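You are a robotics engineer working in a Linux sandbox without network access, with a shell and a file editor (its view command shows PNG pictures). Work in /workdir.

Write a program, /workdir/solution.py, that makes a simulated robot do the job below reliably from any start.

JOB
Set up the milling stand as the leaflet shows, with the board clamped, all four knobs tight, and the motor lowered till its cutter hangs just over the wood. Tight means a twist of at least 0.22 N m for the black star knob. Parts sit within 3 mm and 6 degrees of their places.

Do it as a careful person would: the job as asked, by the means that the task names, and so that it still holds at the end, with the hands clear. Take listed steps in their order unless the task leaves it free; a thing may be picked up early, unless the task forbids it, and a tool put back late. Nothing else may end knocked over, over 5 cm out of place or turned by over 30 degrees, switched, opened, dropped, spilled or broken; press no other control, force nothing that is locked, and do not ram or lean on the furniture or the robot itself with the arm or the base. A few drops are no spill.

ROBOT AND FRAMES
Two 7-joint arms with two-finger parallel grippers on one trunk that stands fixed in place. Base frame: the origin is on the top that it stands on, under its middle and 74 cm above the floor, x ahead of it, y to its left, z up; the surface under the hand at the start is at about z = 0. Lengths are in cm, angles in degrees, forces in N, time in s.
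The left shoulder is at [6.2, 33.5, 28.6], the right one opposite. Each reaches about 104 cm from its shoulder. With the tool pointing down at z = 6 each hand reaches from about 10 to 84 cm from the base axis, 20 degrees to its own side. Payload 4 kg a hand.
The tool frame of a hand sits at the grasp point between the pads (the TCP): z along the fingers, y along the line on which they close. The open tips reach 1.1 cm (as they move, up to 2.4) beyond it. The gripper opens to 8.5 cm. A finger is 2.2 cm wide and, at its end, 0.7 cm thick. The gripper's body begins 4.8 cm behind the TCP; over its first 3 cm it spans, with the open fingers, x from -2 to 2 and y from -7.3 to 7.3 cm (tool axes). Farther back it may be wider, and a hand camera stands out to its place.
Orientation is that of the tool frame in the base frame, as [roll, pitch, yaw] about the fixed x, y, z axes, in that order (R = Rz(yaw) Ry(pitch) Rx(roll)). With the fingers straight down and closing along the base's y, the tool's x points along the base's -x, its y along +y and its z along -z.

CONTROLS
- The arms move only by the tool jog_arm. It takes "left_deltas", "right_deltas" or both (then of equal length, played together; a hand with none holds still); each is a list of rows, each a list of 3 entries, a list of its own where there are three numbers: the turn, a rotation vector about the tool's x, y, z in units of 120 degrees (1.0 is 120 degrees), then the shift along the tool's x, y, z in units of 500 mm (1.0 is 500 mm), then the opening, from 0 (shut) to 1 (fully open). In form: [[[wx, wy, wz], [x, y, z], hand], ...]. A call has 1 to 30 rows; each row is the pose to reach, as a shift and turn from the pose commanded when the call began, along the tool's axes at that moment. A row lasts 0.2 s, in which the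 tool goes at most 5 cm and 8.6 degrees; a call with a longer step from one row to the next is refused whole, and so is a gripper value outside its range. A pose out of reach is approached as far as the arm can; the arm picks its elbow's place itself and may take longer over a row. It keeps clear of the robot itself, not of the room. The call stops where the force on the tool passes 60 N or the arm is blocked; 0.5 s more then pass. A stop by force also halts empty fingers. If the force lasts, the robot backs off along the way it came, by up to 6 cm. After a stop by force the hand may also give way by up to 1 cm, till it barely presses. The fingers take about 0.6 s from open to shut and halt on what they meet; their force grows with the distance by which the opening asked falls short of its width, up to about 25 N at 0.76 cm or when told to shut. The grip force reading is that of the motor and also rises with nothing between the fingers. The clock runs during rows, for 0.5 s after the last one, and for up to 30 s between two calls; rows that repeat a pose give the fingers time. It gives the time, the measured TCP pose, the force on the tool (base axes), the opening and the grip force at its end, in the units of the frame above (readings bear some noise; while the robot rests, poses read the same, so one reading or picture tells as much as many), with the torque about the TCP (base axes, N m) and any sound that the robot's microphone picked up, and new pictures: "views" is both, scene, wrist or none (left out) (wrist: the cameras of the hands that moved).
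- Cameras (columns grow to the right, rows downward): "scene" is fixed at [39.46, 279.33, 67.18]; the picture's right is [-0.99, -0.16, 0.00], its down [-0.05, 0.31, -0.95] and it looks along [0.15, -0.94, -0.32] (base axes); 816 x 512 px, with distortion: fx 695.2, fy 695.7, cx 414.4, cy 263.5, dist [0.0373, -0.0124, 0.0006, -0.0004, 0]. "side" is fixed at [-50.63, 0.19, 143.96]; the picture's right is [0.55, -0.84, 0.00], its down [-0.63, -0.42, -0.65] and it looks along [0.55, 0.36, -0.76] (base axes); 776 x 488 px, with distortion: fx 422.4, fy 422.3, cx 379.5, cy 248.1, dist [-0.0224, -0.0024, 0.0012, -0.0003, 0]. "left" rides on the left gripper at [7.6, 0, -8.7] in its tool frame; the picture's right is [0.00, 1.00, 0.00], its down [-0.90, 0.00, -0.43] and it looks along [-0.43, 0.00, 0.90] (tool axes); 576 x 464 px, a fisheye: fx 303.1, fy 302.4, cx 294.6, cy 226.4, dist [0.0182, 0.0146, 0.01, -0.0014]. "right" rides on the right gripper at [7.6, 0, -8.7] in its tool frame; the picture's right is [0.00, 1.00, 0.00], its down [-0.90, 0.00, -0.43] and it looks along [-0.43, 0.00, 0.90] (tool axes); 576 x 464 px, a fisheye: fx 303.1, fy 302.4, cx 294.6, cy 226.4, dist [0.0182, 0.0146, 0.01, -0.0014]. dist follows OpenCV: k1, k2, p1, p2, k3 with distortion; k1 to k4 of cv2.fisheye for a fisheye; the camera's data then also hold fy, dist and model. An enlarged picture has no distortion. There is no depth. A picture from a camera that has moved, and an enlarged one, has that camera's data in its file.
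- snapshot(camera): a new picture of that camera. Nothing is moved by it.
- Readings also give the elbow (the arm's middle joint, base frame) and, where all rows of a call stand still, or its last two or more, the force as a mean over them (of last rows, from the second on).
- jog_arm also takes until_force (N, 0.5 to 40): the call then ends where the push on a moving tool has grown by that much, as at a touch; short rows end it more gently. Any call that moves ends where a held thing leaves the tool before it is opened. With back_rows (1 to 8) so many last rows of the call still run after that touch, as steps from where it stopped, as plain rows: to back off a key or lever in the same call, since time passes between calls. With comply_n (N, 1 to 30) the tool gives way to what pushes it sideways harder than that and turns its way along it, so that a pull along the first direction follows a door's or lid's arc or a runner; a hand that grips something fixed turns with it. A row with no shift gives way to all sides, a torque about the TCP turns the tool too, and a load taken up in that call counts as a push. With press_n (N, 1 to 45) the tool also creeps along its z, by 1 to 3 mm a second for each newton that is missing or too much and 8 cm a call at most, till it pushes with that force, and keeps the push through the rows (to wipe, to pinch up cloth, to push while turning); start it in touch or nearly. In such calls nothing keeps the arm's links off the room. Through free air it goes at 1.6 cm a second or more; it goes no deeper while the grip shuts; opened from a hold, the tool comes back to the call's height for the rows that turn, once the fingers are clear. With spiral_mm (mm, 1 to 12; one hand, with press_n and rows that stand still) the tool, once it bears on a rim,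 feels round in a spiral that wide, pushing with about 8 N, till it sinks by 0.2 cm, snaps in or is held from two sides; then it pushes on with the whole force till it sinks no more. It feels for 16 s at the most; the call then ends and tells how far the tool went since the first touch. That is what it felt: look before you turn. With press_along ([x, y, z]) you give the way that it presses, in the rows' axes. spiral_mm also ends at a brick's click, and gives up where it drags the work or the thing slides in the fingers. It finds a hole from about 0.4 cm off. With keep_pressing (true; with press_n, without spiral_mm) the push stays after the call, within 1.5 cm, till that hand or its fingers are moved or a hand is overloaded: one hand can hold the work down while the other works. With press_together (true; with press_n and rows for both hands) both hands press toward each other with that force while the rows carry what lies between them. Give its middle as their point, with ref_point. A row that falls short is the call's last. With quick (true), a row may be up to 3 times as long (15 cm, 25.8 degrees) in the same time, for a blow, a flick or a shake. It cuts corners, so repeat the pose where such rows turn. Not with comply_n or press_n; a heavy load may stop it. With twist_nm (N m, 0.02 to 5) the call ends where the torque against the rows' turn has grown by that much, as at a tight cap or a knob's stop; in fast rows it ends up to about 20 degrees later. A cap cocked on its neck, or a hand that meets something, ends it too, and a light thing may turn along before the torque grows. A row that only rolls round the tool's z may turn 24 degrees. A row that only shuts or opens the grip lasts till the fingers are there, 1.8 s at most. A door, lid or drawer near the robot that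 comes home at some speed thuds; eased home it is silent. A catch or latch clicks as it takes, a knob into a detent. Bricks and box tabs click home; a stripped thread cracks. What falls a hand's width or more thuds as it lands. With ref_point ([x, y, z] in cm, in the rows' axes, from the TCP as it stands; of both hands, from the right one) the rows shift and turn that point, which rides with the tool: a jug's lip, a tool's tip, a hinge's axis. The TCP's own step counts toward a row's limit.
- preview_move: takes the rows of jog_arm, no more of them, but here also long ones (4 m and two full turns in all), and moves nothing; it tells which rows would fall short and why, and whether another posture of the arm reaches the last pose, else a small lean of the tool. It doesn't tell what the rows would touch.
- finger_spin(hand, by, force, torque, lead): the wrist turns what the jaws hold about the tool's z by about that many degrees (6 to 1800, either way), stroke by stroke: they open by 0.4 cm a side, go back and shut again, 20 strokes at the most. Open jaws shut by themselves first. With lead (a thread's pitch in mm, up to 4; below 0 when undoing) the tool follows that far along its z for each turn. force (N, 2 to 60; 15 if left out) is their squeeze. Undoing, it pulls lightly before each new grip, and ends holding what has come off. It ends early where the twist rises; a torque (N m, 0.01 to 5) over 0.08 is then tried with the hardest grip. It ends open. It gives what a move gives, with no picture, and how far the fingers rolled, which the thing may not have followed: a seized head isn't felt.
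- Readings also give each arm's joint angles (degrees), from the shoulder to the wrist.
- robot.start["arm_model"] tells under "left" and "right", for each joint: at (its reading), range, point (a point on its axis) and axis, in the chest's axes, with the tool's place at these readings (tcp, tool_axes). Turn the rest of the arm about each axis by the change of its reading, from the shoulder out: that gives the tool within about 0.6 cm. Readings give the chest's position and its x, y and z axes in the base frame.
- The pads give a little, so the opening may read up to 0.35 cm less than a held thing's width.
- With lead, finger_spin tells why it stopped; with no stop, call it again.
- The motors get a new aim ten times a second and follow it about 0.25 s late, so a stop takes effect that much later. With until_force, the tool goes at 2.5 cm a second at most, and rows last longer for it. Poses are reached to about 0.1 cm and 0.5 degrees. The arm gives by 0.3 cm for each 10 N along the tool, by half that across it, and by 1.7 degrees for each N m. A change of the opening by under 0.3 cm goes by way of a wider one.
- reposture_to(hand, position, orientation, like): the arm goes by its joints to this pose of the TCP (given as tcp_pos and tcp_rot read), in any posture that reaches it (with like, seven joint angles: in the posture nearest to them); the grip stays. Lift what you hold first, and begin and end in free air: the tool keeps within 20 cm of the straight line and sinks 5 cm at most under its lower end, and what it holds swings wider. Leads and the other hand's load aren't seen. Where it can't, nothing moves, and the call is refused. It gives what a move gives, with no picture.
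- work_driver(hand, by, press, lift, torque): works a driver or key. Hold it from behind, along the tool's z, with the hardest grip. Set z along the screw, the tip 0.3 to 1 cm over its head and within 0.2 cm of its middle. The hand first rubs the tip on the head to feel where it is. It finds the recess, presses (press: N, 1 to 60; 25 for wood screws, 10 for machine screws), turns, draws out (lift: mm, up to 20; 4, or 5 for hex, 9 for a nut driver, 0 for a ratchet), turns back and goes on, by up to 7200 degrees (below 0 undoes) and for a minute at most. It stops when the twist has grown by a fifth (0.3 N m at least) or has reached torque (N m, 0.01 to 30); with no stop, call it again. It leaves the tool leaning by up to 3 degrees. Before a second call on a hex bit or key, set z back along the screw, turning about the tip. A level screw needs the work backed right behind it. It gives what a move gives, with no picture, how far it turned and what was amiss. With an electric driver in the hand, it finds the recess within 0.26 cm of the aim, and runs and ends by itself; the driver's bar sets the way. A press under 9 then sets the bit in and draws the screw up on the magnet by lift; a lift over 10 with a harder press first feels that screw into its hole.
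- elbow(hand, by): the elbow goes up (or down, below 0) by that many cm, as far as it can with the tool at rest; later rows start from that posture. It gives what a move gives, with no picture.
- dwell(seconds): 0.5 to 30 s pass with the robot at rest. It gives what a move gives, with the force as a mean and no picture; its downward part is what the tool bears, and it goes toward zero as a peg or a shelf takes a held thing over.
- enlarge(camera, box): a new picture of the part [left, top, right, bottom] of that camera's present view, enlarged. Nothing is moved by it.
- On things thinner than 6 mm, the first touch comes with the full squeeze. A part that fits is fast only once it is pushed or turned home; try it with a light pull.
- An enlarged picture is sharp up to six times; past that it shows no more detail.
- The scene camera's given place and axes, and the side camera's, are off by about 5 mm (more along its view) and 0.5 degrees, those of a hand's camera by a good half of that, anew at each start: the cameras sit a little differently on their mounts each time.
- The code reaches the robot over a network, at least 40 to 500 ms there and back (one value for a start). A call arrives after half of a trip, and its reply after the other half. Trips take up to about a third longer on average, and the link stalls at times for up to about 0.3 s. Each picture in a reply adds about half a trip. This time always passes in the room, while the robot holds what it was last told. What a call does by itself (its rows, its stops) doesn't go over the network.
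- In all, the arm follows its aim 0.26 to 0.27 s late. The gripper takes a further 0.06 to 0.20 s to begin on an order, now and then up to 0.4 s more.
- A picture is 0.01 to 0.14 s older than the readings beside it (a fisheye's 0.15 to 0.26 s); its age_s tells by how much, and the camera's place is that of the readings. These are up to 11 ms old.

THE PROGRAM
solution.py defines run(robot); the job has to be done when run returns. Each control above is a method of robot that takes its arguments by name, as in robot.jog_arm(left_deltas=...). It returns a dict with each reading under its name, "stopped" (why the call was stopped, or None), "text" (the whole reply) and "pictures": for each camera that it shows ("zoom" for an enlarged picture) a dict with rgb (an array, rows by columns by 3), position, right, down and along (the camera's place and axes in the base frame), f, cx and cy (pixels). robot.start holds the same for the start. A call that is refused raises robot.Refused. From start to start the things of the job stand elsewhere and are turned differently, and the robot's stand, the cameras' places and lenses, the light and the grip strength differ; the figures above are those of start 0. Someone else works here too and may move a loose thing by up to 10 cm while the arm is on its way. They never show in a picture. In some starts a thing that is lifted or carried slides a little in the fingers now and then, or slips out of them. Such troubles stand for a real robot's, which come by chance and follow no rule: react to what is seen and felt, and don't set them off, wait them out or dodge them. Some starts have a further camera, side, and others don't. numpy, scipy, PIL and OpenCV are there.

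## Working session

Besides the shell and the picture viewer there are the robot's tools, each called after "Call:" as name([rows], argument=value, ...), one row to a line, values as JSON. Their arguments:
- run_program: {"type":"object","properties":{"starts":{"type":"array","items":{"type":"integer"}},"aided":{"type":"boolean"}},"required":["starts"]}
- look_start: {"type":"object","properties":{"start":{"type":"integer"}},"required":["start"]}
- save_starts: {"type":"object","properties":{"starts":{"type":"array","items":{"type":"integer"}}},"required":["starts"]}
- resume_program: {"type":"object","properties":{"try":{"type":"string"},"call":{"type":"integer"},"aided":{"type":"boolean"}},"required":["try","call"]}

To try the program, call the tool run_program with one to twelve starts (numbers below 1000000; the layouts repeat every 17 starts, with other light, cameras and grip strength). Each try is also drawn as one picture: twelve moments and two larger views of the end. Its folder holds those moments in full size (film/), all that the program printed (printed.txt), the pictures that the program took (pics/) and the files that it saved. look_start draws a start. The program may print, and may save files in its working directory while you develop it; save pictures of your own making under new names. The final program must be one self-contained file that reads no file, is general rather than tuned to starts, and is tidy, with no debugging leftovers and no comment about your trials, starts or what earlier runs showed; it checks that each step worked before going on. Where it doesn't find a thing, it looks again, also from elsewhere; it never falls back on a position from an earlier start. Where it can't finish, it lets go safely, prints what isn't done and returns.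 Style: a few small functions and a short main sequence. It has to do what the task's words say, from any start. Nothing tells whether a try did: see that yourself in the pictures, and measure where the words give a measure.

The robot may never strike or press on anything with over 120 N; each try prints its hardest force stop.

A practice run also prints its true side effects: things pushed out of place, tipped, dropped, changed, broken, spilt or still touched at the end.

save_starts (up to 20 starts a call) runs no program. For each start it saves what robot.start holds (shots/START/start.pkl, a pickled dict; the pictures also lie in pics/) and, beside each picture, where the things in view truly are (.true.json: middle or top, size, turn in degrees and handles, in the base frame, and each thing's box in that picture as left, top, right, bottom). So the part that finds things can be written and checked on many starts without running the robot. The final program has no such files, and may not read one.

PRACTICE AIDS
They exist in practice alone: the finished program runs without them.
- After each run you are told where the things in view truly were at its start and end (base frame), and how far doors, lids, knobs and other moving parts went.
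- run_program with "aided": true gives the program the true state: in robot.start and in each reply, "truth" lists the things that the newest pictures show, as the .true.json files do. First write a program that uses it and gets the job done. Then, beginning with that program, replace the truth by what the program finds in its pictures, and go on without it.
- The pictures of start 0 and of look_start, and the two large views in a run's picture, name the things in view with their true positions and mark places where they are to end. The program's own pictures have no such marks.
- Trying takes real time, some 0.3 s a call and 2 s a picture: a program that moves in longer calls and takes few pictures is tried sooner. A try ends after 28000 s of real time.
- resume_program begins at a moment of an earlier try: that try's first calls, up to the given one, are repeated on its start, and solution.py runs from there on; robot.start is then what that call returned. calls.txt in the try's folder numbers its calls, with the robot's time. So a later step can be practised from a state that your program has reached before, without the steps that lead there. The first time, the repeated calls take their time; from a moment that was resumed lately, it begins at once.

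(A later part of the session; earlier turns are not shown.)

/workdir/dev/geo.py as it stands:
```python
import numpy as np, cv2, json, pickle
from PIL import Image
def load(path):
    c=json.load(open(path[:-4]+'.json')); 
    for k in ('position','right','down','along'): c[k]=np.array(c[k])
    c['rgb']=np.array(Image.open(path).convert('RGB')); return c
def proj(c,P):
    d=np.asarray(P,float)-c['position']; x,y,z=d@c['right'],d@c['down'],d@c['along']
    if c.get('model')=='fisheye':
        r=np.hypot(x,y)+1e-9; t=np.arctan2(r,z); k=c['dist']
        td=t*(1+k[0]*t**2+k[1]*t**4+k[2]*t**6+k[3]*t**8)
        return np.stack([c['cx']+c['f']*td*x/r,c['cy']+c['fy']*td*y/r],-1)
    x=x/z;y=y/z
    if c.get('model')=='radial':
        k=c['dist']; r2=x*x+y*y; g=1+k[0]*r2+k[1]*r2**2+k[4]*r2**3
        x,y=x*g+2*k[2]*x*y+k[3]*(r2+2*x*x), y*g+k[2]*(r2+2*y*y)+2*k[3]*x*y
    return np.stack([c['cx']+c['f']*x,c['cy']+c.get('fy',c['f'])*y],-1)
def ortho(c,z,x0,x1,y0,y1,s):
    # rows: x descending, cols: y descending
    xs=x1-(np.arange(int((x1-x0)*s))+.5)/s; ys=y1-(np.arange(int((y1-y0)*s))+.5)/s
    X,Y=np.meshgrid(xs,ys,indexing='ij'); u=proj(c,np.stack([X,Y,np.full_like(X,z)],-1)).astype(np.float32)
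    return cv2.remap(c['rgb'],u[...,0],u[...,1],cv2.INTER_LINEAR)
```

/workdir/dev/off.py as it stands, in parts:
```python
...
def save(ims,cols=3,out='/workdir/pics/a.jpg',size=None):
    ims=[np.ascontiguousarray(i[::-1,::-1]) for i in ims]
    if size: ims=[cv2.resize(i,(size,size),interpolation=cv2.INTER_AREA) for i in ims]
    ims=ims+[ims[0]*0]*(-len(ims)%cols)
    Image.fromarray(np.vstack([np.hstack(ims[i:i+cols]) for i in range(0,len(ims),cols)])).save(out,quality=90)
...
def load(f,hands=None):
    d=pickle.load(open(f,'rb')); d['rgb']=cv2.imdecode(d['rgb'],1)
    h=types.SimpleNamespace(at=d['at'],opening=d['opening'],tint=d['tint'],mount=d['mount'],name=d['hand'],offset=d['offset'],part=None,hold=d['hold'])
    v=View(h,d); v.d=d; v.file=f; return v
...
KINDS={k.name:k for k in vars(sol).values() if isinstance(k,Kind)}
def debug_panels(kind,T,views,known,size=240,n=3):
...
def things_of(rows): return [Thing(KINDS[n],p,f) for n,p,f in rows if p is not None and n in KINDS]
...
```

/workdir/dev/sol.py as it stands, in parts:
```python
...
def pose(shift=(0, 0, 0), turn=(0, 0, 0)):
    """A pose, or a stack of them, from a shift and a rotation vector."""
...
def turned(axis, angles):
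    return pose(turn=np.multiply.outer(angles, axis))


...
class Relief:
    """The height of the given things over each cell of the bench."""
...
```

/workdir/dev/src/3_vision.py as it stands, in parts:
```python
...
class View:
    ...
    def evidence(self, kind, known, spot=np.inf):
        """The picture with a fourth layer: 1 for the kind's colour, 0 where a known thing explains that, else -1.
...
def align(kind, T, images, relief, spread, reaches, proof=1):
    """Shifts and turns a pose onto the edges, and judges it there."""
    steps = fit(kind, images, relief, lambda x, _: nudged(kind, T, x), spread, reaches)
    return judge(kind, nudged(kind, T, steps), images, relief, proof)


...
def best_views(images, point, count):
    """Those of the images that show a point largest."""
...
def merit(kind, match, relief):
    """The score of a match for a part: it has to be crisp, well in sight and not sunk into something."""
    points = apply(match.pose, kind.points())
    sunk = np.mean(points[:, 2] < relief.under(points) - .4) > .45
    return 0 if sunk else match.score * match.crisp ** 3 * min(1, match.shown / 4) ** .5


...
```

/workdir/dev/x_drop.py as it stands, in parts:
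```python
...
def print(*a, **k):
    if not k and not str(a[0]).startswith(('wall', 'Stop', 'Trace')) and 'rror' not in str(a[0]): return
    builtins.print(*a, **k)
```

```bash
cd /workdir/dev; for s in 2008; do echo "#### $s"; tac ../runs/018_start$s/log.txt | awk '{print} /====/{exit}' | tac | grep -E "^# (plan|search star|in_hand|plan_drag)|^!!|====" | cut -c1-150 | head -90; done
```

```text
#### 2008
==== star knob -> [21.27, 17.74, 12.18] hd 0.2 lean 0.0
# plan star knob left cost 3.1 tilt 0 at [ 25.7 -23.8   3.7] grip [0.  0.  3.7] w 3.45 to seat (1.1s)
!! MISHAP the star knob slipped out of the fingers
# search star knob 0.84 [22.3, -11.14, 0.0] hd -101.2 lean 0.0 err [0.1, 0.06, 0.03] true yaw 79.0 tilt 0 (1.8s)
# search star knob 0.61 [22.02, -11.19, -0.01] hd 138.5 lean 11.6 err [0.06, 0.05, -0.01] true yaw 79.0 tilt 0 (15.6s)
# plan star knob right cost 5.0 tilt 12 at [ 22.8 -11.1   4. ] grip [0.  0.  4.1] w 3.45 to seat (0.4s)
# in_hand star knob seen-hold [-0.  0. -0.] rot(tool) [0. 0. 0.] | hold err [-0.04, 0.28, -0.04] true yaw 60.0 tilt 12 hd 59.7
!! MISHAP the star knob does not sit right
# search star knob 0.52 [13.9, 24.38, 0.81] hd -63.3 lean 58.0 err [0.07, 0.02, 0.05] true yaw 164.0 tilt 54 (11.1s)
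# search star knob 0.65 [13.85, 24.36, 0.81] hd -63.5 lean 58.0 err [0.02, -0.0, 0.05] true yaw 164.0 tilt 54 (30.7s)
# plan NONE (16.8s)
# plan_drag star knob left [14.26, 24.67, 5.34] hd 30.0 lean 140.0 by [1.5 2.6 0. ] (1.4s)
# search star knob 0.76 [13.74, 24.4, 0.81] hd -61.9 lean 58.0 err [0.02, 0.01, 0.05] true yaw 164.0 tilt 54 (3.1s)
# search star knob 0.65 [13.82, 24.35, 0.81] hd -63.0 lean 58.0 err [0.09, -0.02, 0.05] true yaw 164.0 tilt 54 (26.5s)
# plan NONE (17.0s)
# plan_drag star knob left [12.89, 22.34, 5.34] hd -90.0 lean 140.0 by [-0. -3.  0.] (1.6s)
# search star knob 0.76 [13.72, 24.43, 0.81] hd -62.3 lean 58.0 err [-0.0, 0.04, 0.05] true yaw 164.0 tilt 54 (2.1s)
!! MISHAP the arm was stopped
# search star knob 0.83 [13.78, 24.38, 0.81] hd -62.4 lean 58.0 err [0.06, -0.0, 0.05] true yaw 164.0 tilt 54 (6.8s)
# plan NONE (18.2s)
# plan_drag star knob left [12.86, 22.36, 5.34] hd -90.0 lean 140.0 by [-1.1 -1.1  0. ] (1.9s)
# search star knob 0.73 [13.75, 24.43, 0.81] hd -60.5 lean 58.0 err [0.05, 0.02, 0.05] true yaw 164.0 tilt 54 (17.2s)
# search star knob 0.66 [13.83, 24.36, 0.81] hd -63.3 lean 58.0 err [0.1, -0.0, 0.05] true yaw 164.0 tilt 54 (22.4s)
# plan NONE (14.7s)
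# plan_drag star knob left [12.9, 22.36, 5.34] hd -90.0 lean 140.0 by [-2.6 -1.5  0. ] (1.6s)
# search star knob 0.75 [13.74, 24.44, 0.81] hd -59.9 lean 58.0 err [0.04, 0.02, 0.05] true yaw 164.0 tilt 54 (2.7s)
# search star knob 0.67 [13.83, 24.35, 0.81] hd -62.9 lean 58.0 err [0.1, -0.02, 0.05] true yaw 164.0 tilt 54 (19.9s)
# plan NONE (13.3s)
# plan_drag star knob left [12.9, 22.34, 5.34] hd -90.0 lean 140.0 by [-0. -3.  0.] (1.4s)
# search star knob 0.76 [13.81, 24.47, 0.81] hd -59.1 lean 58.0 err [0.02, 0.04, 0.05] true yaw 168.0 tilt 54 (2.8s)
# search star knob 0.59 [13.88, 24.4, 0.81] hd -60.6 lean 58.0 err [0.07, -0.01, 0.05] true yaw 168.0 tilt 54 (20.0s)
# plan NONE (15.1s)
# plan_drag star knob left [14.31, 24.66, 5.34] hd 30.0 lean 140.0 by [1.1 1.1 0. ] (1.7s)
# search star knob 0.77 [13.74, 24.53, 0.81] hd -57.7 lean 58.0 err [-0.04, 0.07, 0.05] true yaw 168.0 tilt 54 (2.5s)
# search star knob 0.62 [13.81, 24.43, 0.81] hd -60.7 lean 58.0 err [0.01, 0.02, 0.05] true yaw 168.0 tilt 54 (17.9s)
# plan NONE (19.0s)
# plan_drag star knob left [12.91, 22.38, 5.34] hd -90.0 lean 140.0 by [-1.5 -2.6  0. ] (2.4s)
# search star knob 0.77 [13.74, 24.49, 0.81] hd -59.2 lean 58.0 err [-0.05, 0.06, 0.05] true yaw 168.0 tilt 54 (2.3s)
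# search star knob 0.66 [13.82, 24.44, 0.81] hd -60.2 lean 58.0 err [0.02, 0.03, 0.05] true yaw 168.0 tilt 54 (16.2s)
# plan NONE (14.2s)
# plan_drag star knob left [14.25, 24.7, 5.34] hd 30.0 lean 140.0 by [2.6 1.5 0. ] (1.5s)
# search star knob 0.74 [13.64, 24.43, 0.81] hd -59.1 lean 58.0 err [0.05, 0.09, 0.05] true yaw 168.0 tilt 54 (12.2s)
# search star knob 0.64 [13.72, 24.36, 0.81] hd -59.8 lean 58.0 err [0.12, 0.04, 0.05] true yaw 168.0 tilt 54 (29.6s)
# plan NONE (16.2s)
# plan_drag star knob left [12.82, 22.3, 5.34] hd -90.0 lean 140.0 by [-0. -3.  0.] (1.8s)
# search star knob 0.74 [13.93, 24.94, 0.81] hd -49.6 lean 58.0 err [0.04, 0.07, 0.05] true yaw 176.0 tilt 54 (17.5s)
# search star knob 0.36 [14.04, 24.87, 0.81] hd -49.9 lean 58.0 err [0.15, 0.0, 0.05] true yaw 176.0 tilt 54 (16.6s)
# search star knob 0.36 [14.04, 24.87, 0.81] hd -49.9 lean 58.0 err [0.15, 0.0, 0.05] true yaw 176.0 tilt 54 (12.9s)
# search star knob 0.25 [14.08, 24.94, 0.81] hd -49.3 lean 58.0 err [0.19, 0.06, 0.05] true yaw 176.0 tilt 54 (12.5s)
# search star knob 0.25 [14.08, 24.94, 0.81] hd -49.3 lean 58.0 err [0.19, 0.06, 0.05] true yaw 176.0 tilt 54 (11.8s)
# search star knob 0.25 [14.08, 24.94, 0.81] hd -49.3 lean 58.0 err [0.19, 0.06, 0.05] true yaw 176.0 tilt 54 (11.8s)
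# search star knob 0.25 [14.08, 24.94, 0.81] hd -49.3 lean 58.0 err [0.19, 0.06, 0.05] true yaw 176.0 tilt 54 (14.2s)
# search star knob 0.25 [14.08, 24.94, 0.81] hd -49.3 lean 58.0 err [0.19, 0.06, 0.05] true yaw 176.0 tilt 54 (11.9s)
# search star knob 0.25 [14.08, 24.94, 0.81] hd -49.3 lean 58.0 err [0.19, 0.06, 0.05] true yaw 176.0 tilt 54 (11.9s)
# search star knob 0.25 [14.08, 24.94, 0.81] hd -49.3 lean 58.0 err [0.19, 0.06, 0.05] true yaw 176.0 tilt 54 (12.8s)
# search star knob 0.25 [14.08, 24.94, 0.81] hd -49.3 lean 58.0 err [0.19, 0.06, 0.05] true yaw 176.0 tilt 54 (12.1s)
# search star knob 0.25 [14.08, 24.94, 0.81] hd -49.3 lean 58.0 err [0.19, 0.06, 0.05] true yaw 176.0 tilt 54 (13.1s)
# search star knob 0.25 [14.08, 24.94, 0.81] hd -49.3 lean 58.0 err [0.19, 0.06, 0.05] true yaw 176.0 tilt 54 (12.3s)
# search star knob 0.25 [14.08, 24.94, 0.81] hd -49.3 lean 58.0 err [0.19, 0.06, 0.05] true yaw 176.0 tilt 54 (15.5s)
# search star knob 0.25 [14.08, 24.94, 0.81] hd -49.3 lean 58.0 err [0.19, 0.06, 0.05] true yaw 176.0 tilt 54 (13.0s)
# search star knob 0.25 [14.08, 24.94, 0.81] hd -49.3 lean 58.0 err [0.19, 0.06, 0.05] true yaw 176.0 tilt 54 (14.7s)
# search star knob 0.25 [14.08, 24.94, 0.81] hd -49.3 lean 58.0 err [0.19, 0.06, 0.05] true yaw 176.0 tilt 54 (14.3s)
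# search star knob 0.25 [14.08, 24.94, 0.81] hd -49.3 lean 58.0 err [0.19, 0.06, 0.05] true yaw 176.0 tilt 54 (14.8s)
# search star knob 0.25 [14.08, 24.94, 0.81] hd -49.3 lean 58.0 err [0.19, 0.06, 0.05] true yaw 176.0 tilt 54 (15.7s)
!! MISHAP the star knob is not to be seen
# search star knob 0.58 [14.01, 24.87, 0.81] hd -49.5 lean 58.0 err [0.12, -0.01, 0.05] true yaw 176.0 tilt 54 (11.1s)
# search star knob 0.32 [14.07, 24.88, 0.81] hd -50.2 lean 58.0 err [0.17, 0.01, 0.05] true yaw 176.0 tilt 54 (14.5s)
# search star knob 0.32 [14.07, 24.88, 0.81] hd -50.2 lean 58.0 err [0.17, 0.01, 0.05] true yaw 176.0 tilt 54 (13.9s)
!! MISHAP the arm was stopped
# search star knob 0.33 [14.08, 24.88, 0.81] hd -49.9 lean 58.0 err [0.18, 0.02, 0.05] true yaw 176.0 tilt 54 (16.8s)
# search star knob 0.33 [14.08, 24.88, 0.81] hd -49.9 lean 58.0 err [0.18, 0.02, 0.05] true yaw 176.0 tilt 54 (16.9s)
# search star knob 0.20 [14.11, 24.89, 0.81] hd -50.5 lean 58.0 err [0.21, 0.03, 0.05] true yaw 176.0 tilt 54 (17.6s)
# search star knob 0.20 [14.11, 24.89, 0.81] hd -50.5 lean 58.0 err [0.21, 0.03, 0.05] true yaw 176.0 tilt 54 (14.0s)
# search star knob 0.20 [14.11, 24.89, 0.81] hd -50.5 lean 58.0 err [0.21, 0.03, 0.05] true yaw 176.0 tilt 54 (15.0s)
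# search star knob 0.20 [14.11, 24.89, 0.81] hd -50.5 lean 58.0 err [0.21, 0.03, 0.05] true yaw 176.0 tilt 54 (13.1s)
# search star knob 0.20 [14.11, 24.89, 0.81] hd -50.5 lean 58.0 err [0.21, 0.03, 0.05] true yaw 176.0 tilt 54 (14.3s)
# search star knob 0.20 [14.11, 24.89, 0.81] hd -50.5 lean 58.0 err [0.21, 0.03, 0.05] true yaw 176.0 tilt 54 (14.0s)
# search star knob 0.20 [14.11, 24.89, 0.81] hd -50.5 lean 58.0 err [0.21, 0.03, 0.05] true yaw 176.0 tilt 54 (12.7s)
# search star knob 0.20 [14.11, 24.89, 0.81] hd -50.5 lean 58.0 err [0.21, 0.03, 0.05] true yaw 176.0 tilt 54 (13.8s)
# search star knob 0.20 [14.11, 24.89, 0.81] hd -50.5 lean 58.0 err [0.21, 0.03, 0.05] true yaw 176.0 tilt 54 (13.7s)
# search star knob 0.20 [14.11, 24.89, 0.81] hd -50.5 lean 58.0 err [0.21, 0.03, 0.05] true yaw 176.0 tilt 54 (13.3s)
# search star knob 0.20 [14.11, 24.89, 0.81] hd -50.5 lean 58.0 err [0.21, 0.03, 0.05] true yaw 176.0 tilt 54 (12.8s)
# search star knob 0.20 [14.11, 24.89, 0.81] hd -50.5 lean 58.0 err [0.21, 0.03, 0.05] true yaw 176.0 tilt 54 (13.3s)
# search star knob 0.20 [14.11, 24.89, 0.81] hd -50.5 lean 58.0 err [0.21, 0.03, 0.05] true yaw 176.0 tilt 54 (13.9s)
# search star knob 0.20 [14.11, 24.89, 0.81] hd -50.5 lean 58.0 err [0.21, 0.03, 0.05] true yaw 176.0 tilt 54 (13.9s)
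# search star knob 0.20 [14.11, 24.89, 0.81] hd -50.5 lean 58.0 err [0.21, 0.03, 0.05] true yaw 176.0 tilt 54 (14.2s)
!! MISHAP the star knob is not to be seen
# search star knob 0.42 [12.5, 22.78, 0.81] hd 156.7 lean 58.0 err [-0.19, -0.46, 0.05] true yaw 176.0 tilt 54 (7.7s)
# search star knob 0.49 [14.01, 24.84, 0.81] hd -51.9 lean 58.0 err [0.09, 0.0, 0.05] true yaw 176.0 tilt 54 (13.6s)
# plan NONE (10.4s)
```

```bash
cd /workdir/dev; export OMP_NUM_THREADS=1 OPENBLAS_NUM_THREADS=1; grep -B3 "arm was stopped" ../runs/018_start{3005,2008}/log.txt | cut -d: -f2- | sed 's/.*log.txt-//' | cut -c1-330 | head -40; cat t41.py; cat x_drop.py
```

```text
# plan stop peg right cost 20.3 tilt 0 at [29.7 30.3  4.6] grip [1.7 0.  1.2] w 1.8 to [54.74, -31.95, 0.9] hd -135.0 lean 90.0 (14.2s)
101 299s l rep  [14.09, 63.2, 36.95] [179.9, -0.2, 75.4] F [0.2, -0.6, 0.5] M [-0.01, -0.03, 0.01] w 8.5 [-54, 0, 21, 95, 0, 84, 0]
 1 stopped (right hand): the arm was blocked (hand on something outside); the commanded pose is now the measured one
!! MISHAP the arm was stopped
# plan stop peg right cost 21.3 tilt 15 at [29.2 30.   4.9] grip [-2.   0.   1.7] w 1.8 to [32.74, -32.02, 0.9] hd -15.0 lean 90.0 (12.9s)
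 1
!! MISHAP the arm was stopped
# plan stop peg right cost 23.4 tilt 15 at [28.7 29.6  4.9] grip [-2.   0.   2.4] w 1.8 to [54.74, -31.95, 0.9] hd 45.0 lean 90.0 (13.6s)
 1
!! MISHAP the arm was stopped
--
# search star knob 0.76 [13.72, 24.43, 0.81] hd -62.3 lean 58.0 err [-0.0, 0.04, 0.05] true yaw 164.0 tilt 54 (2.1s)
466 1722s l rep  [14.06, 63.26, 36.93] [-179.9, -0.2, 75.1] F [-0.1, 0.8, 0.0] M [-0.01, 0.0, 0.03] w 8.5 [-56, 0, 18, 95, 0, 84, 0]
 1 stopped (right hand): the arm was blocked (hand on something outside); the commanded pose is now the measured one
!! MISHAP the arm was stopped
--
 1
 1
 2 stopped (right hand): the arm was blocked (hand on something outside); the commanded pose is now the measured one
!! MISHAP the arm was stopped
from mc import *
from ev import seat_of
import t16,re
R=pickle.load(open('evall.pkl','rb'))
def case(i):
    o,ns,out=R[i]; m=out[-1]; kind=KINDS[o['kind']]
    th=Thing(kind,m.pose); b=t16.bench_at(o['views'][:5][-1],[th]); return o,m,b,th,seat_of(o,b.things)
def one(i):
    if R[i][2][-1].score<.4: return None
    o,m,b,th,seat=case(i); T=th.pose; t0=time.process_time()
    ok,txt=finish(b,[th],seat,th.kind)
    return ok,'drag' in txt,f"{o['id'][4:]} {th.kind.name[-5:]} {apply(inv(b.plate.pose),Thing(th.kind,T).middle()[None])[0].round(1).tolist()} ln{lean(T):.0f}{txt} {time.process_time()-t0:.0f}s"
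if __name__=='__main__':
    sel=[i for i,r in enumerate(R) if re.search(sys.argv[1],r[0]['id']+' '+r[0]['kind'])]; n=0
    for r in Pool(2).imap(one,sel):
        if r: n+=1
        if r and (not r[0] or r[1] or len(sel)<30): print(r[2],flush=True)
    print(n)

# ================= drop test (development only)
ATTEMPTS = 12
RNG = np.random.default_rng(int(time.time() * 1000) % 100000)
DROP = dict(due=False)
_swing = Hand.swing
def swing(self, joints):
    if not (self.part and DROP['due']): return _swing(self, joints)
    DROP['due'] = False; q = self.joints(self.aim); f = RNG.uniform(0, .95)
    _swing(self, q + f * (joints - q)); way = (self.tool_at(joints) - self.aim)[:3, 3]
    name, width = self.part.kind.name, self.width; self.part = None
    self.move(pose(way * min(1, 9 / norm(way))) @ self.aim, min(width + .6, OPEN), rest=2)
    raise Mishap(f'the {name} was DROPPED on purpose')
Hand.swing = swing
def tighten(hand):
    reply = hand.robot.finger_spin(hand=hand.name, by=400, lead=1.25, torque=.35, force=20)
    hand.read(reply); hand.aim, hand.asked = hand.at, hand.opening
    return .15 * (hand.opening > 2)
_install2 = install
def install(b, kind, seat):
    DROP['due'] = RNG.random() < {PEG: .6, KNOB: .7, PALE: .6, DARK: .6, BRIDGE: .7, MOTOR: .8}.get(kind, .9)
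    before = [t for t in b.things if t.fixed]
    try: _install2(b, kind, seat)
    except b.troubles as e:
        log('!! MISHAP gave up: STEP FAILED HERE')
        try: free_hands(b)
        except b.troubles: pass
        for t in b.missing(): b.things.remove(t)
        left = [t for t in b.loose() if t.kind is kind]
        todo = sum(k is kind for k, _ in STEPS) - sum(t.kind is kind and t.fixed for t in b.things) - 1
        if len(left) > todo: min(left, key=lambda t: norm(t.middle() - b.last_spot)).fixed = True
import builtins
def print(*a, **k):
    if not k and not str(a[0]).startswith(('wall', 'Stop', 'Trace')) and 'rror' not in str(a[0]): return
    builtins.print(*a, **k)
```

```bash
cd /workdir/dev; export OMP_NUM_THREADS=1 OPENBLAS_NUM_THREADS=1; L=../runs/018_start2008/log.txt; awk '/ view /{v[n++]=$1} /search star knob 0.61 \[22.02|search star knob 0.36 \[14.04/{print v[n-5],v[n-4],v[n-3],v[n-2],v[n-1],$0}' $L | cut -c1-120; cat > t62.py <<'E'
from off import *
rows=[]
for a in sys.argv[3:]:
    ns,p=a.split('@'); vs=[load(f'../runs/{sys.argv[1]}/v{int(n):03d}.pkl') for n in ns.split(',')]
    kind=[k for n,k in KINDS.items() if sys.argv[2] in n][0]; x,y,z,h,l=map(float,p.split(','))
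    known=[t for t in things_of(vs[-1].d['things']) if t.kind.colours]
    T=pose((x,y,z),h*Z)@turned(X,l)
    m=align(kind,T,best_views({v:v.evidence(kind,known) for v in vs},T[:3,3],3),Relief(known),(1,1,0,0,0,20),(1,.7,.5,.3)); print(m[:3],merit(kind,m,Relief(known)))
    rows.append(debug_panels(kind,m.pose,vs,known,size=300))
Image.fromarray(np.vstack(rows)).save('/workdir/pics/a.jpg',quality=90)
E
A=$(awk '/ view /{v[n++]=$1} /search star knob 0.61 \[22.02/{print v[n-3]","v[n-2]","v[n-1];exit}' $L); B=$(awk '/ view /{v[n++]=$1} /search star knob 0.36 \[14.04/{print v[n-3]","v[n-2]","v[n-1];exit}' $L); python3 t62.py 018_start2008 knob $A@22.2,-11.2,0,79,0 $B@14.04,24.87,.81,-50,58
```

```text
385 387 389 391 393 # search star knob 0.61 [22.02, -11.19, -0.01] hd 138.5 lean 11.6 err [0.06, 0.05, -0.01] true yaw 7
650 652 656 660 664 # search star knob 0.36 [14.04, 24.87, 0.81] hd -49.9 lean 58.0 err [0.15, 0.0, 0.05] true yaw 176.0
652 656 660 664 668 # search star knob 0.36 [14.04, 24.87, 0.81] hd -49.9 lean 58.0 err [0.15, 0.0, 0.05] true yaw 176.0
(np.float32(0.6225392), np.float64(7.835820895522389), np.float32(0.9814384)) 0.5885127
(np.float32(0.72790116), np.float64(5.845771144278608), np.float32(0.78976166)) 0.35855895
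```

View /workdir/pics/a.jpg

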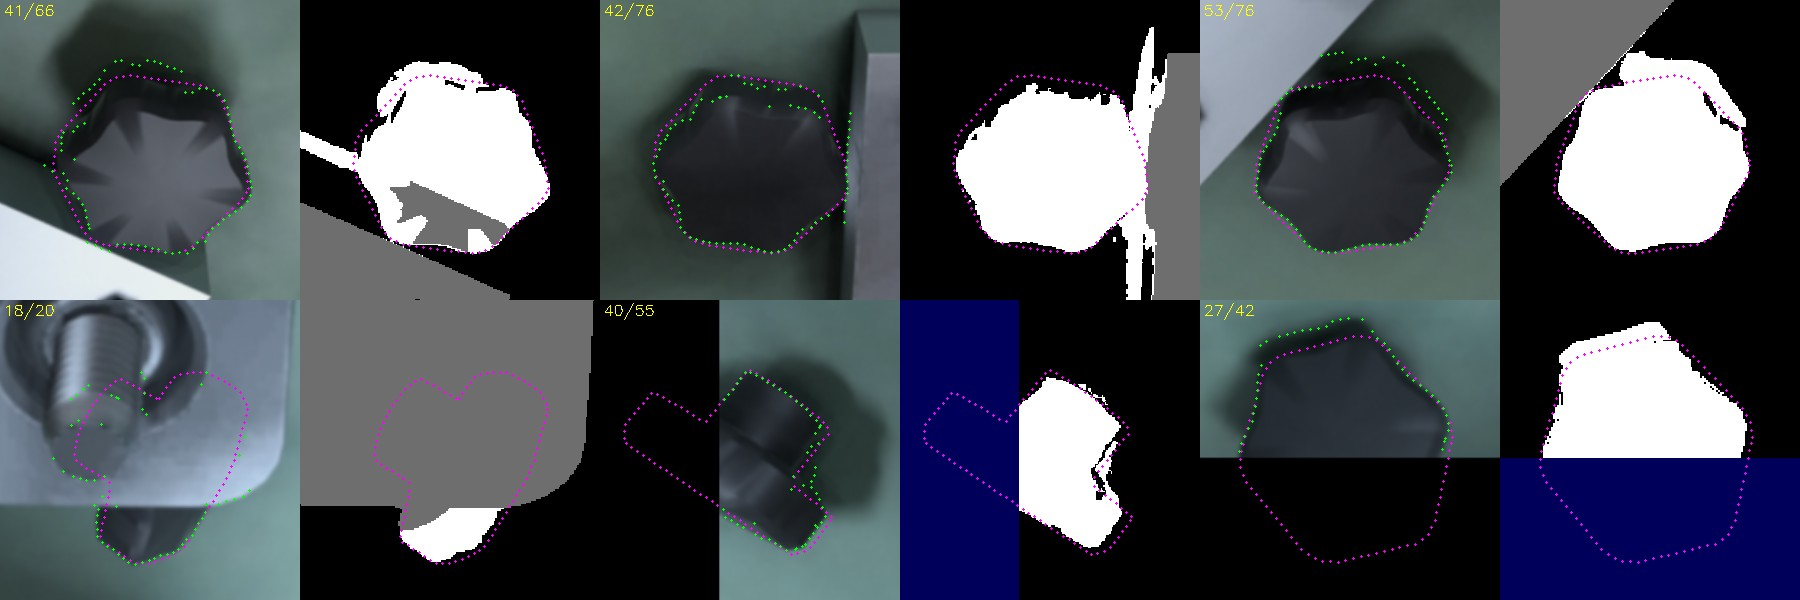

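```bash
cd /workdir/dev && wc -l src/*.py && cat build.sh && cat src/1_geometry.py src/2_parts.py
```

```text
  136 src/1_geometry.py
  177 src/2_parts.py
  277 src/3_vision.py
  168 src/4_hand.py
  169 src/5_bench.py
   93 src/6_plan.py
  200 src/7_task.py
   11 src/9_main.py
 1231 total
#!/bin/bash
cd /workdir/dev; cat src/*.py > sol.py
if [ "$1" = clean ]; then cp sol.py ../solution.py; else cat sol.py hook.py $1 > ../solution.py; fi
python3 lint.py ../solution.py; python3 -c "import ast;ast.parse(open('/workdir/solution.py').read())"; wc -l sol.py
"""Sets up the milling stand in the leaflet's order, with both arms and their hand cameras.

Lengths are in cm and angles in degrees. A pose is a 4x4 matrix, a solid a cloud of the corners of a convex body.
"""
from collections import namedtuple
from contextlib import suppress
from functools import lru_cache

import cv2
import numpy as np
from numpy.linalg import inv, norm
from scipy import ndimage
from scipy.sparse.csgraph import dijkstra
from scipy.spatial import ConvexHull
from scipy.spatial.transform import Rotation

X, Y, Z = np.eye(3)


class Mishap(Exception):
    """A move did not turn out as planned."""


# ---------------------------------------------------------------- geometry

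def pose(shift=(0, 0, 0), turn=(0, 0, 0)):
    """A pose, or a stack of them, from a shift and a rotation vector."""
    shift, turn = np.broadcast_arrays(np.asarray(shift, float), np.asarray(turn, float))
    T = np.zeros(shift.shape[:-1] + (4, 4))
    T[..., :3, :3] = Rotation.from_rotvec(np.radians(turn).reshape(-1, 3)).as_matrix().reshape(T[..., :3, :3].shape)
    T[..., :3, 3], T[..., 3, 3] = shift, 1
    return T


def shift_and_turn(T):
    return T[..., :3, 3], Rotation.from_matrix(T[..., :3, :3]).as_rotvec(degrees=True)


def lengths(way):
    """How far each of a row of poses is from the first, with two degrees counted as one cm."""
    shifts, turns = shift_and_turn(inv(way[:-1]) @ way[1:])
    return np.r_[0, np.maximum(norm(shifts, axis=1), norm(turns, axis=1) / 2).cumsum()]


def turned(axis, angles):
    return pose(turn=np.multiply.outer(angles, axis))


def raised(T, height):
    return pose(np.multiply.outer(height, Z)) @ T


def product(*stacks):
    """Every way to chain one pose from each stack."""
    result = np.eye(4)
    for stack in stacks:
        result = result.reshape(-1, 1, 4, 4) @ np.reshape(stack, (-1, 4, 4))
    return result.reshape(-1, 4, 4)


def apply(T, points):
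    return points @ T[..., :3, :3].swapaxes(-1, -2) + T[..., None, :3, 3]


def lean(T):
    """The angle between a pose's z axis and straight up."""
    return np.degrees(np.arccos(np.clip(T[..., 2, 2], -1, 1)))


def ring(radius, z, x=0, y=0, corners=24):
    a = np.linspace(0, 2 * np.pi, corners, endpoint=False)
    return np.stack([x + radius * np.cos(a), y + radius * np.sin(a), z + 0 * a], 1)


def lathe(*profile, x=0, y=0):
    return np.vstack([ring(radius, z, x, y) for radius, z in profile])


def rod(radius, low, high, x=0, y=0):
    return lathe((radius, low), (radius, high), x=x, y=y)


def slab(half_outline, low, high):
    """A flat solid that is mirrored in y."""
    return np.array([(x, side * y, z) for x, y in half_outline for side in (1, -1) for z in (low, high)], float)


def box(length, width, low, high, x=0):
    return slab([(x - length / 2, width / 2), (x + length / 2, width / 2)], low, high)


def dots(solids, step):
    """Points that fill the solids, about a step apart."""
    result = list(solids)
    for solid in solids:
        t = np.linspace(0, 1, int(np.ptp(solid, axis=0).max() / step) + 2)[:, None, None, None]
        points = (solid[:, None] * t + solid * (1 - t)).reshape(-1, 3)
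        result.append(points[np.unique(np.round(points / step) @ (1, 1e3, 1e6), return_index=True)[1]])
    return np.vstack(result)


def gap(solid, points):
    """How far each point lies outside a solid."""
    faces = np.unique(ConvexHull(solid).equations.round(4), axis=0)
    return (points @ faces[:, :3].T + faces[:, 3]).max(-1)


# ---------------------------------------------------------------- the gripper

DOWN = turned(X, 180)
PALM = np.vstack([box(1.8, 4, -5.6, -4.8), box(4.2, 4.6, -8.5, -5.6), box(4.2, 8.6, -10, -8.5)])
WRIST = [slab([(3, 1), (7.2, 1.6), (9.9, 1.6)], -11.8, -8.1), box(2.4, 3.2, -12.3, -8.2, x=-4.4),
         box(4.5, 9, -17.5, -13.5, x=5.8), lathe((3.8, -9.8), (4.7, -18), (4.7, -36))[::2]]


def fingertip(opening):
    """How far the tips reach beyond the TCP."""
    return np.sqrt(5.715 ** 2 - (opening / 2 - .6) ** 2) - 3.286


def jaws(opening):
    """The solids of both fingers, their links and the palm, in the tool frame."""
    y, z = opening / 2, fingertip(opening)
    finger = [(y, z), (y + .7, z), (y + 1.3, z - .6), (y + 1.3, z - 3.8), (y, z - 3.8)]
    link = [(y + .3, z - 3.7), (y + 1.3, z - 3.5), (y + 3.1, z - 4.5), (7, -7.6), (7, -10), (.6, -10), (.6, -7.5)]
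    return [np.array([(x, side * a, b) for a, b in outline for x in (-half, half)])
            for outline, half in ((finger, 1.1), (link, 2)) for side in (1, -1)] + [PALM]


@lru_cache
def gripper(opening):
    """Points that fill the whole hand, in the tool frame."""
    solids = jaws(opening)
    return np.vstack([dots(solids[:2], .7), dots(solids[2:], 1.6), dots(WRIST, 2.6)])


# ---------------------------------------------------------------- the parts

Grip = namedtuple('Grip', 'tool width cost')
# Two opposite faces, a width apart along the y of a frame. They span +-half in x and low to high in z.
# The spots are places (x, z) to grip them.
Faces = namedtuple('Faces', 'width half low high spots frame', defaults=[np.eye(4)])


def ends(radius, low, high):
    return Faces(high - low, radius, -radius, radius, [(0, 0), (.6, 0)], pose((low + high) / 2 * Z, 90 * X))


class Kind:
    """A sort of thing: what it looks like, how it can lie, how it can be held and how it goes in.

    marks: outlines of holes and labels.  every: the turn about z after which it looks the same,
    or 0 if it faces the robot.
    flips: it is the same upside down.  rests: leans in which it can lie.  stands: leans in which to put it down.
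    faces: where to grip it, the best first.
    lead: how far above its seat it begins to engage.  If it stands in a hole, its origin is at the rim.
    slide: extra room to leave under it, in case it sinks between the pads.
    """

    def __init__(self, name, colours, solids, marks=(), every=360, flips=False, rests=(), stands=(), lead=0, faces=()):
        self.name, self.colours, self.solids, self.marks = name, colours.split(), solids, list(marks)
        self.every, self.lead, self.faces = every, lead, faces
        corners = np.vstack(solids)
        self.middle, self.size = (corners.min(0) + corners.max(0)) / 2, np.ptp(corners, axis=0).max()
        self.slide = min(self.size / 4, 2.5)
        over = [np.eye(4)] + [pose(2 * self.middle[2] * Z) @ DOWN] * flips
        self.likes = product(turned(Z, np.arange(0, 360, every or 360)), over)
        self.rests, self.stands = ([raised(T, -apply(T, corners)[:, 2].min()) for T in turned(X, np.array(leans))]
                                   for leans in (rests, stands))
        self.rests.insert(0, np.eye(4))

    @lru_cache
    def points(self):
        return dots(self.solids, 1)

    @lru_cache
    def grips(self):
        """All firm grips in which nothing but the pads touches the part, as tool poses in the part's frame."""
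        found = []
        for number, (width, half, low, high, spots, frame) in enumerate(self.faces):
            face = np.stack(np.meshgrid(np.linspace(-half, half, 60), 0, np.linspace(low, high, 25)), -1).reshape(-1, 3)
            tools = product(pose([(x, 0, z) for x, z in spots]), turned(Y, np.arange(0, 360, 15)), DOWN,
                            turned(Z, np.array([0, 180])), raised(np.eye(4), np.array([-.4, -.15, 0, .3, .7, 1.2, 2])))
            on_pad = (abs(apply(inv(tools), face) + 1.85 * Z) < (1.1, 1, 1.85)).all(-1)
            areas = on_pad.mean(1) * 2 * half * (high - low)
            tools = frame @ tools @ pose(-fingertip(width) * Z)
            body = apply(inv(tools), self.points())
            room = np.min([gap(solid, body).min(1) for solid in jaws(width)[2:] + WRIST], 0)
            off_middle = norm(np.cross(self.middle - tools[:, :3, 3], tools[:, :3, 2]), axis=1)
            costs = 2 / np.clip(areas, .1, 2.5) + off_middle / 3 + 3 * number
            found += [Grip(tools[i], width, costs[i]) for i in np.flatnonzero((areas > .55) & (room > .4))]
        return found


STAR = np.linspace(0, 2 * np.pi, 48, endpoint=False)
KNOB_HEAD = np.vstack([ring(scale * (1.865 + .145 * np.cos(6 * STAR)), z, corners=48)
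                       for scale, z in ((1, 1.39), (1, 2.17), (.91, 2.45))])
PEG_HOLES = [(x, y) for y in (-5, 5) for x in (3.7, -3.7)]
HEEL_HOLES = [(0, -15.8), (0, 15.8)]
STUDS = [(0, -12.2), (0, 12.2)]
COLUMNS = [(-9.19, 7.71), (9.19, -7.71)]
ALONG_BOARD = [(x, .7) for x in np.arange(-7.5, 8, 2.5)]
LABEL = np.array([(-8.85, -1.22, 2), (-3, -1.22, 2), (-3, 1.22, 2), (-8.85, 1.22, 2)])

PLATE = Kind('base plate', 'grey',
             [box(22, 38, 0, 2)] + [rod(.4, 2, 8.1, *at) for at in STUDS]
             + [rod(radius, 2, top, *at) for at in COLUMNS for radius, top in ((.8, 11.2), (.4, 12.7))],
             marks=[ring(.71, 2, *at) for at in PEG_HOLES + HEEL_HOLES], every=180)
BOLTS = [(x, y) for x in (-9.5, 9.5) for y in (-17.5, 17.5)]
FITTINGS = Kind('columns, studs and bolts', 'black grey', PLATE.solids[1:] + [rod(.7, 2, 2.4, *at) for at in BOLTS])
LEAFLET = Kind('leaflet', 'grey', [np.array([(x, y, z) for x, z in ((0, 0), (13.1, 28.1), (18.5, 0)) for y in (-21, 21)])],
               every=0)
RACK = Kind('rack', 'pale', [box(13.6, 8.6, 0, 2.4)], every=180)
BLOCK = Kind('motor block', 'pale', [box(8, 8, 0, 6.8)], every=90)
PEG = Kind('stop peg', 'orange dark',
           [lathe((.9, 0), (.9, 2.36), (.68, 2.7)), lathe((.6, 0), (.6, -1.2), (.45, -1.4))],
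           every=15, rests=(90, 180, 0), stands=(90,), lead=1.4,
           faces=[Faces(1.8, .35, 0, 2.4, [(0, 1.2), (0, 1.9)]), ends(.5, -1.4, 2.7)])
POST = Kind('heel post', 'black grey pale',
            [rod(1, 0, 3.8), lathe((.4, 3.8), (.4, 4.6), (.2, 4.8)), lathe((.6, 0), (.6, -1.2), (.45, -1.4))],
            every=15, rests=(90, 0), stands=(90,), lead=1.4,
            faces=[Faces(2, .35, 0, 3.8, [(0, 1.9), (0, 2.9)]), ends(.5, -1.4, 4.8)])
PALE = Kind('packing board', 'pale', [box(22, 5.5, 0, 1.8)], every=180, flips=True, rests=(90,), stands=(0,), lead=2.7,
            faces=[Faces(5.5, 10, 0, 1.8, ALONG_BOARD)])
DARK = Kind('hardwood board', 'dark', [slab([(2.75, 10.3), (-2.75, 11)], 0, 2)[:, [1, 0, 2]]], marks=[LABEL],
            rests=(90, 180), stands=(0,), lead=.9, faces=[Faces(5.5, 10, 0, 2, ALONG_BOARD)])
STRAP = Kind('strap clamp', 'blue', [slab([(-3, .8), (-1.65, 1.3), (4.75, 1.3), (5, 1.05)], 0, 1.2)],
             flips=True, rests=(90,), stands=(0,), lead=2.3,
             faces=[Faces(2.6, 4, 0, 1.2, [(1.2, .6)]), Faces(2.6, 4, 0, 1.2, [(-1, .6), (3.4, .6)]),
                    Faces(8, .8, 0, 1.2, [(0, .6)], pose(X, 90 * Z))])
KNOB = Kind('star knob', 'black grey', [KNOB_HEAD, rod(.95, 0, 1.39)], marks=[ring(.72, 0)[::-1]],
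            every=60, rests=(58, 90, 180), stands=(0, 75), lead=.4,
            faces=[Faces(3.45, 1.1, 1.39, 2.2, [(0, 1.8), (0, 1.35)]),
                   Faces(4, .45, 1.39, 2.2, [(0, 1.8), (0, 1.35)], turned(Z, 90))])
SLEEVE = Kind('depth sleeve', 'red dark', [rod(1.4, 0, 7.8)], every=15, flips=True, rests=(90,), stands=(0, 90),
              lead=10.7, faces=[Faces(2.8, .35, 0, 7.8, [(0, 4.5), (0, 6.3)]), ends(1.2, 0, 7.8)])
BRIDGE = Kind('motor bridge', 'grey', [slab([(-13.8, 1.3), (-13.4, 1.7), (13.4, 1.7), (13.8, 1.3)], 0, 1.6),
                                       slab([(-4.83, 1.7), (-2.88, 2.9), (2.88, 2.9), (4.83, 1.7)], 0, 1.6)],
              every=180, flips=True, rests=(90,), stands=(0,), lead=2.9,
              faces=[Faces(5.8, 2.8, 0, 1.6, [(0, .6)])])
MOTOR = Kind('milling motor', 'grey black red dark orange',
             [lathe((2.5, 0), (2.6, 9.7), (2.3, 10.05), (.3, 10.3)), lathe((2.1, 0), (2.1, -1.5), (1.5, -2.2)),
              rod(.85, -3.5, -2.2), rod(.3, -5.2, -3.5)],
             every=15, rests=(90, 180), stands=(90,), lead=5.2, faces=[Faces(5.2, .35, 0, 10, [(0, 4), (0, 6), (0, 8)])])
TABLE = Kind('table', 'table', [box(76, 123, -1, 0)])
ARM_BASE = Kind('arm base', 'grey black', [rod(4.8, 0, 70)])
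SHELF = Kind('shelf', '', [box(18, 190, 0, 90)])
UNSEEN = Kind('what is not yet seen', '', [box(30, 190, 0, 31, x=62), box(80, 190, 0, 17, x=40)])
TRUNK = Kind('trunk', 'grey black', [rod(4.9, 0, 6), box(16, 7, 0, 12, x=-2), rod(4, 0, 60, x=-3)])


def seats(kind, places, z, headings=(0, 0, 0, 0)):
    return [(kind, pose((x, y, z), heading * Z)) for (x, y), heading in zip(places, headings)]


# The leaflet's steps, with the seats in the plate's frame. A knob's seat is where its thread takes hold.
STEPS = (seats(PEG, PEG_HOLES, 2) + seats(PALE, [(0, 0)], 2, [-90]) + seats(DARK, [(0, 0)], 3.8, [-90])
         + seats(POST, HEEL_HOLES, 2) + seats(STRAP, STUDS, 5.8, [-90, 90]) + seats(KNOB, STUDS, 7.75)
         + seats(SLEEVE, COLUMNS, 2) + seats(BRIDGE, [(0, 0)], 9.8, [-40]) + seats(KNOB, COLUMNS, 12.18)
         + seats(MOTOR, [(0, 0)], 11.4))


class Thing:
    """One thing on the bench. Its pose is None while it is lost or in a hand."""

    def __init__(self, kind, T=None, fixed=False):
        self.kind, self.pose, self.fixed = kind, T, fixed

    def middle(self):
        return apply(self.pose, self.kind.middle[None])[0]

    def solids(self):
        return [apply(self.pose, solid) for solid in self.kind.solids]


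CELL, CORNER, CELLS = .2, np.array([-20, -100]), (550, 1000)


def cells(points):
    return tuple(np.clip((points[..., i] - CORNER[i]) / CELL + .5, 0, CELLS[i] - 1).astype(int) for i in (0, 1))


@lru_cache(1000)
def footprint(corners):
    """The cells under a solid, given as bytes, and its height over them."""
    solid = np.frombuffer(corners).reshape(-1, 3)
    area = tuple(slice(index.min(), index.max() + 1) for index in cells(solid))
    faces = np.unique(ConvexHull(solid).equations.round(4), axis=0) + (0, 0, 1e-5, 0)
    z = -((np.dstack(np.mgrid[area]) * CELL + CORNER) @ faces[:, :2].T + faces[:, 3]) / faces[:, 2]
    top, bottom = z[..., faces[:, 2] > 0].min(-1), z[..., faces[:, 2] < 0].max(-1)
    return area, top * (top > bottom)


class Relief:
    """The height of the given things over each cell of the bench."""

    def __init__(self, things):
        self.map = np.zeros(CELLS, np.float32)
        for area, top in (footprint(solid.tobytes()) for thing in things for solid in thing.solids()):
            self.map[area] = np.maximum(self.map[area], top)
        self.grown = {0: self.map}

    def under(self, points, margin=0):
        """The greatest height within a margin of each point."""
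        if margin not in self.grown:
            side = 2 * round(margin / CELL) + 1
            self.grown[margin] = cv2.dilate(self.map, cv2.getStructuringElement(cv2.MORPH_ELLIPSE, (side, side)))
        return self.grown[margin][cells(points)]

    def clearance(self, points, margin):
        return (points[..., 2] - self.under(points, margin)).min(-1)
```

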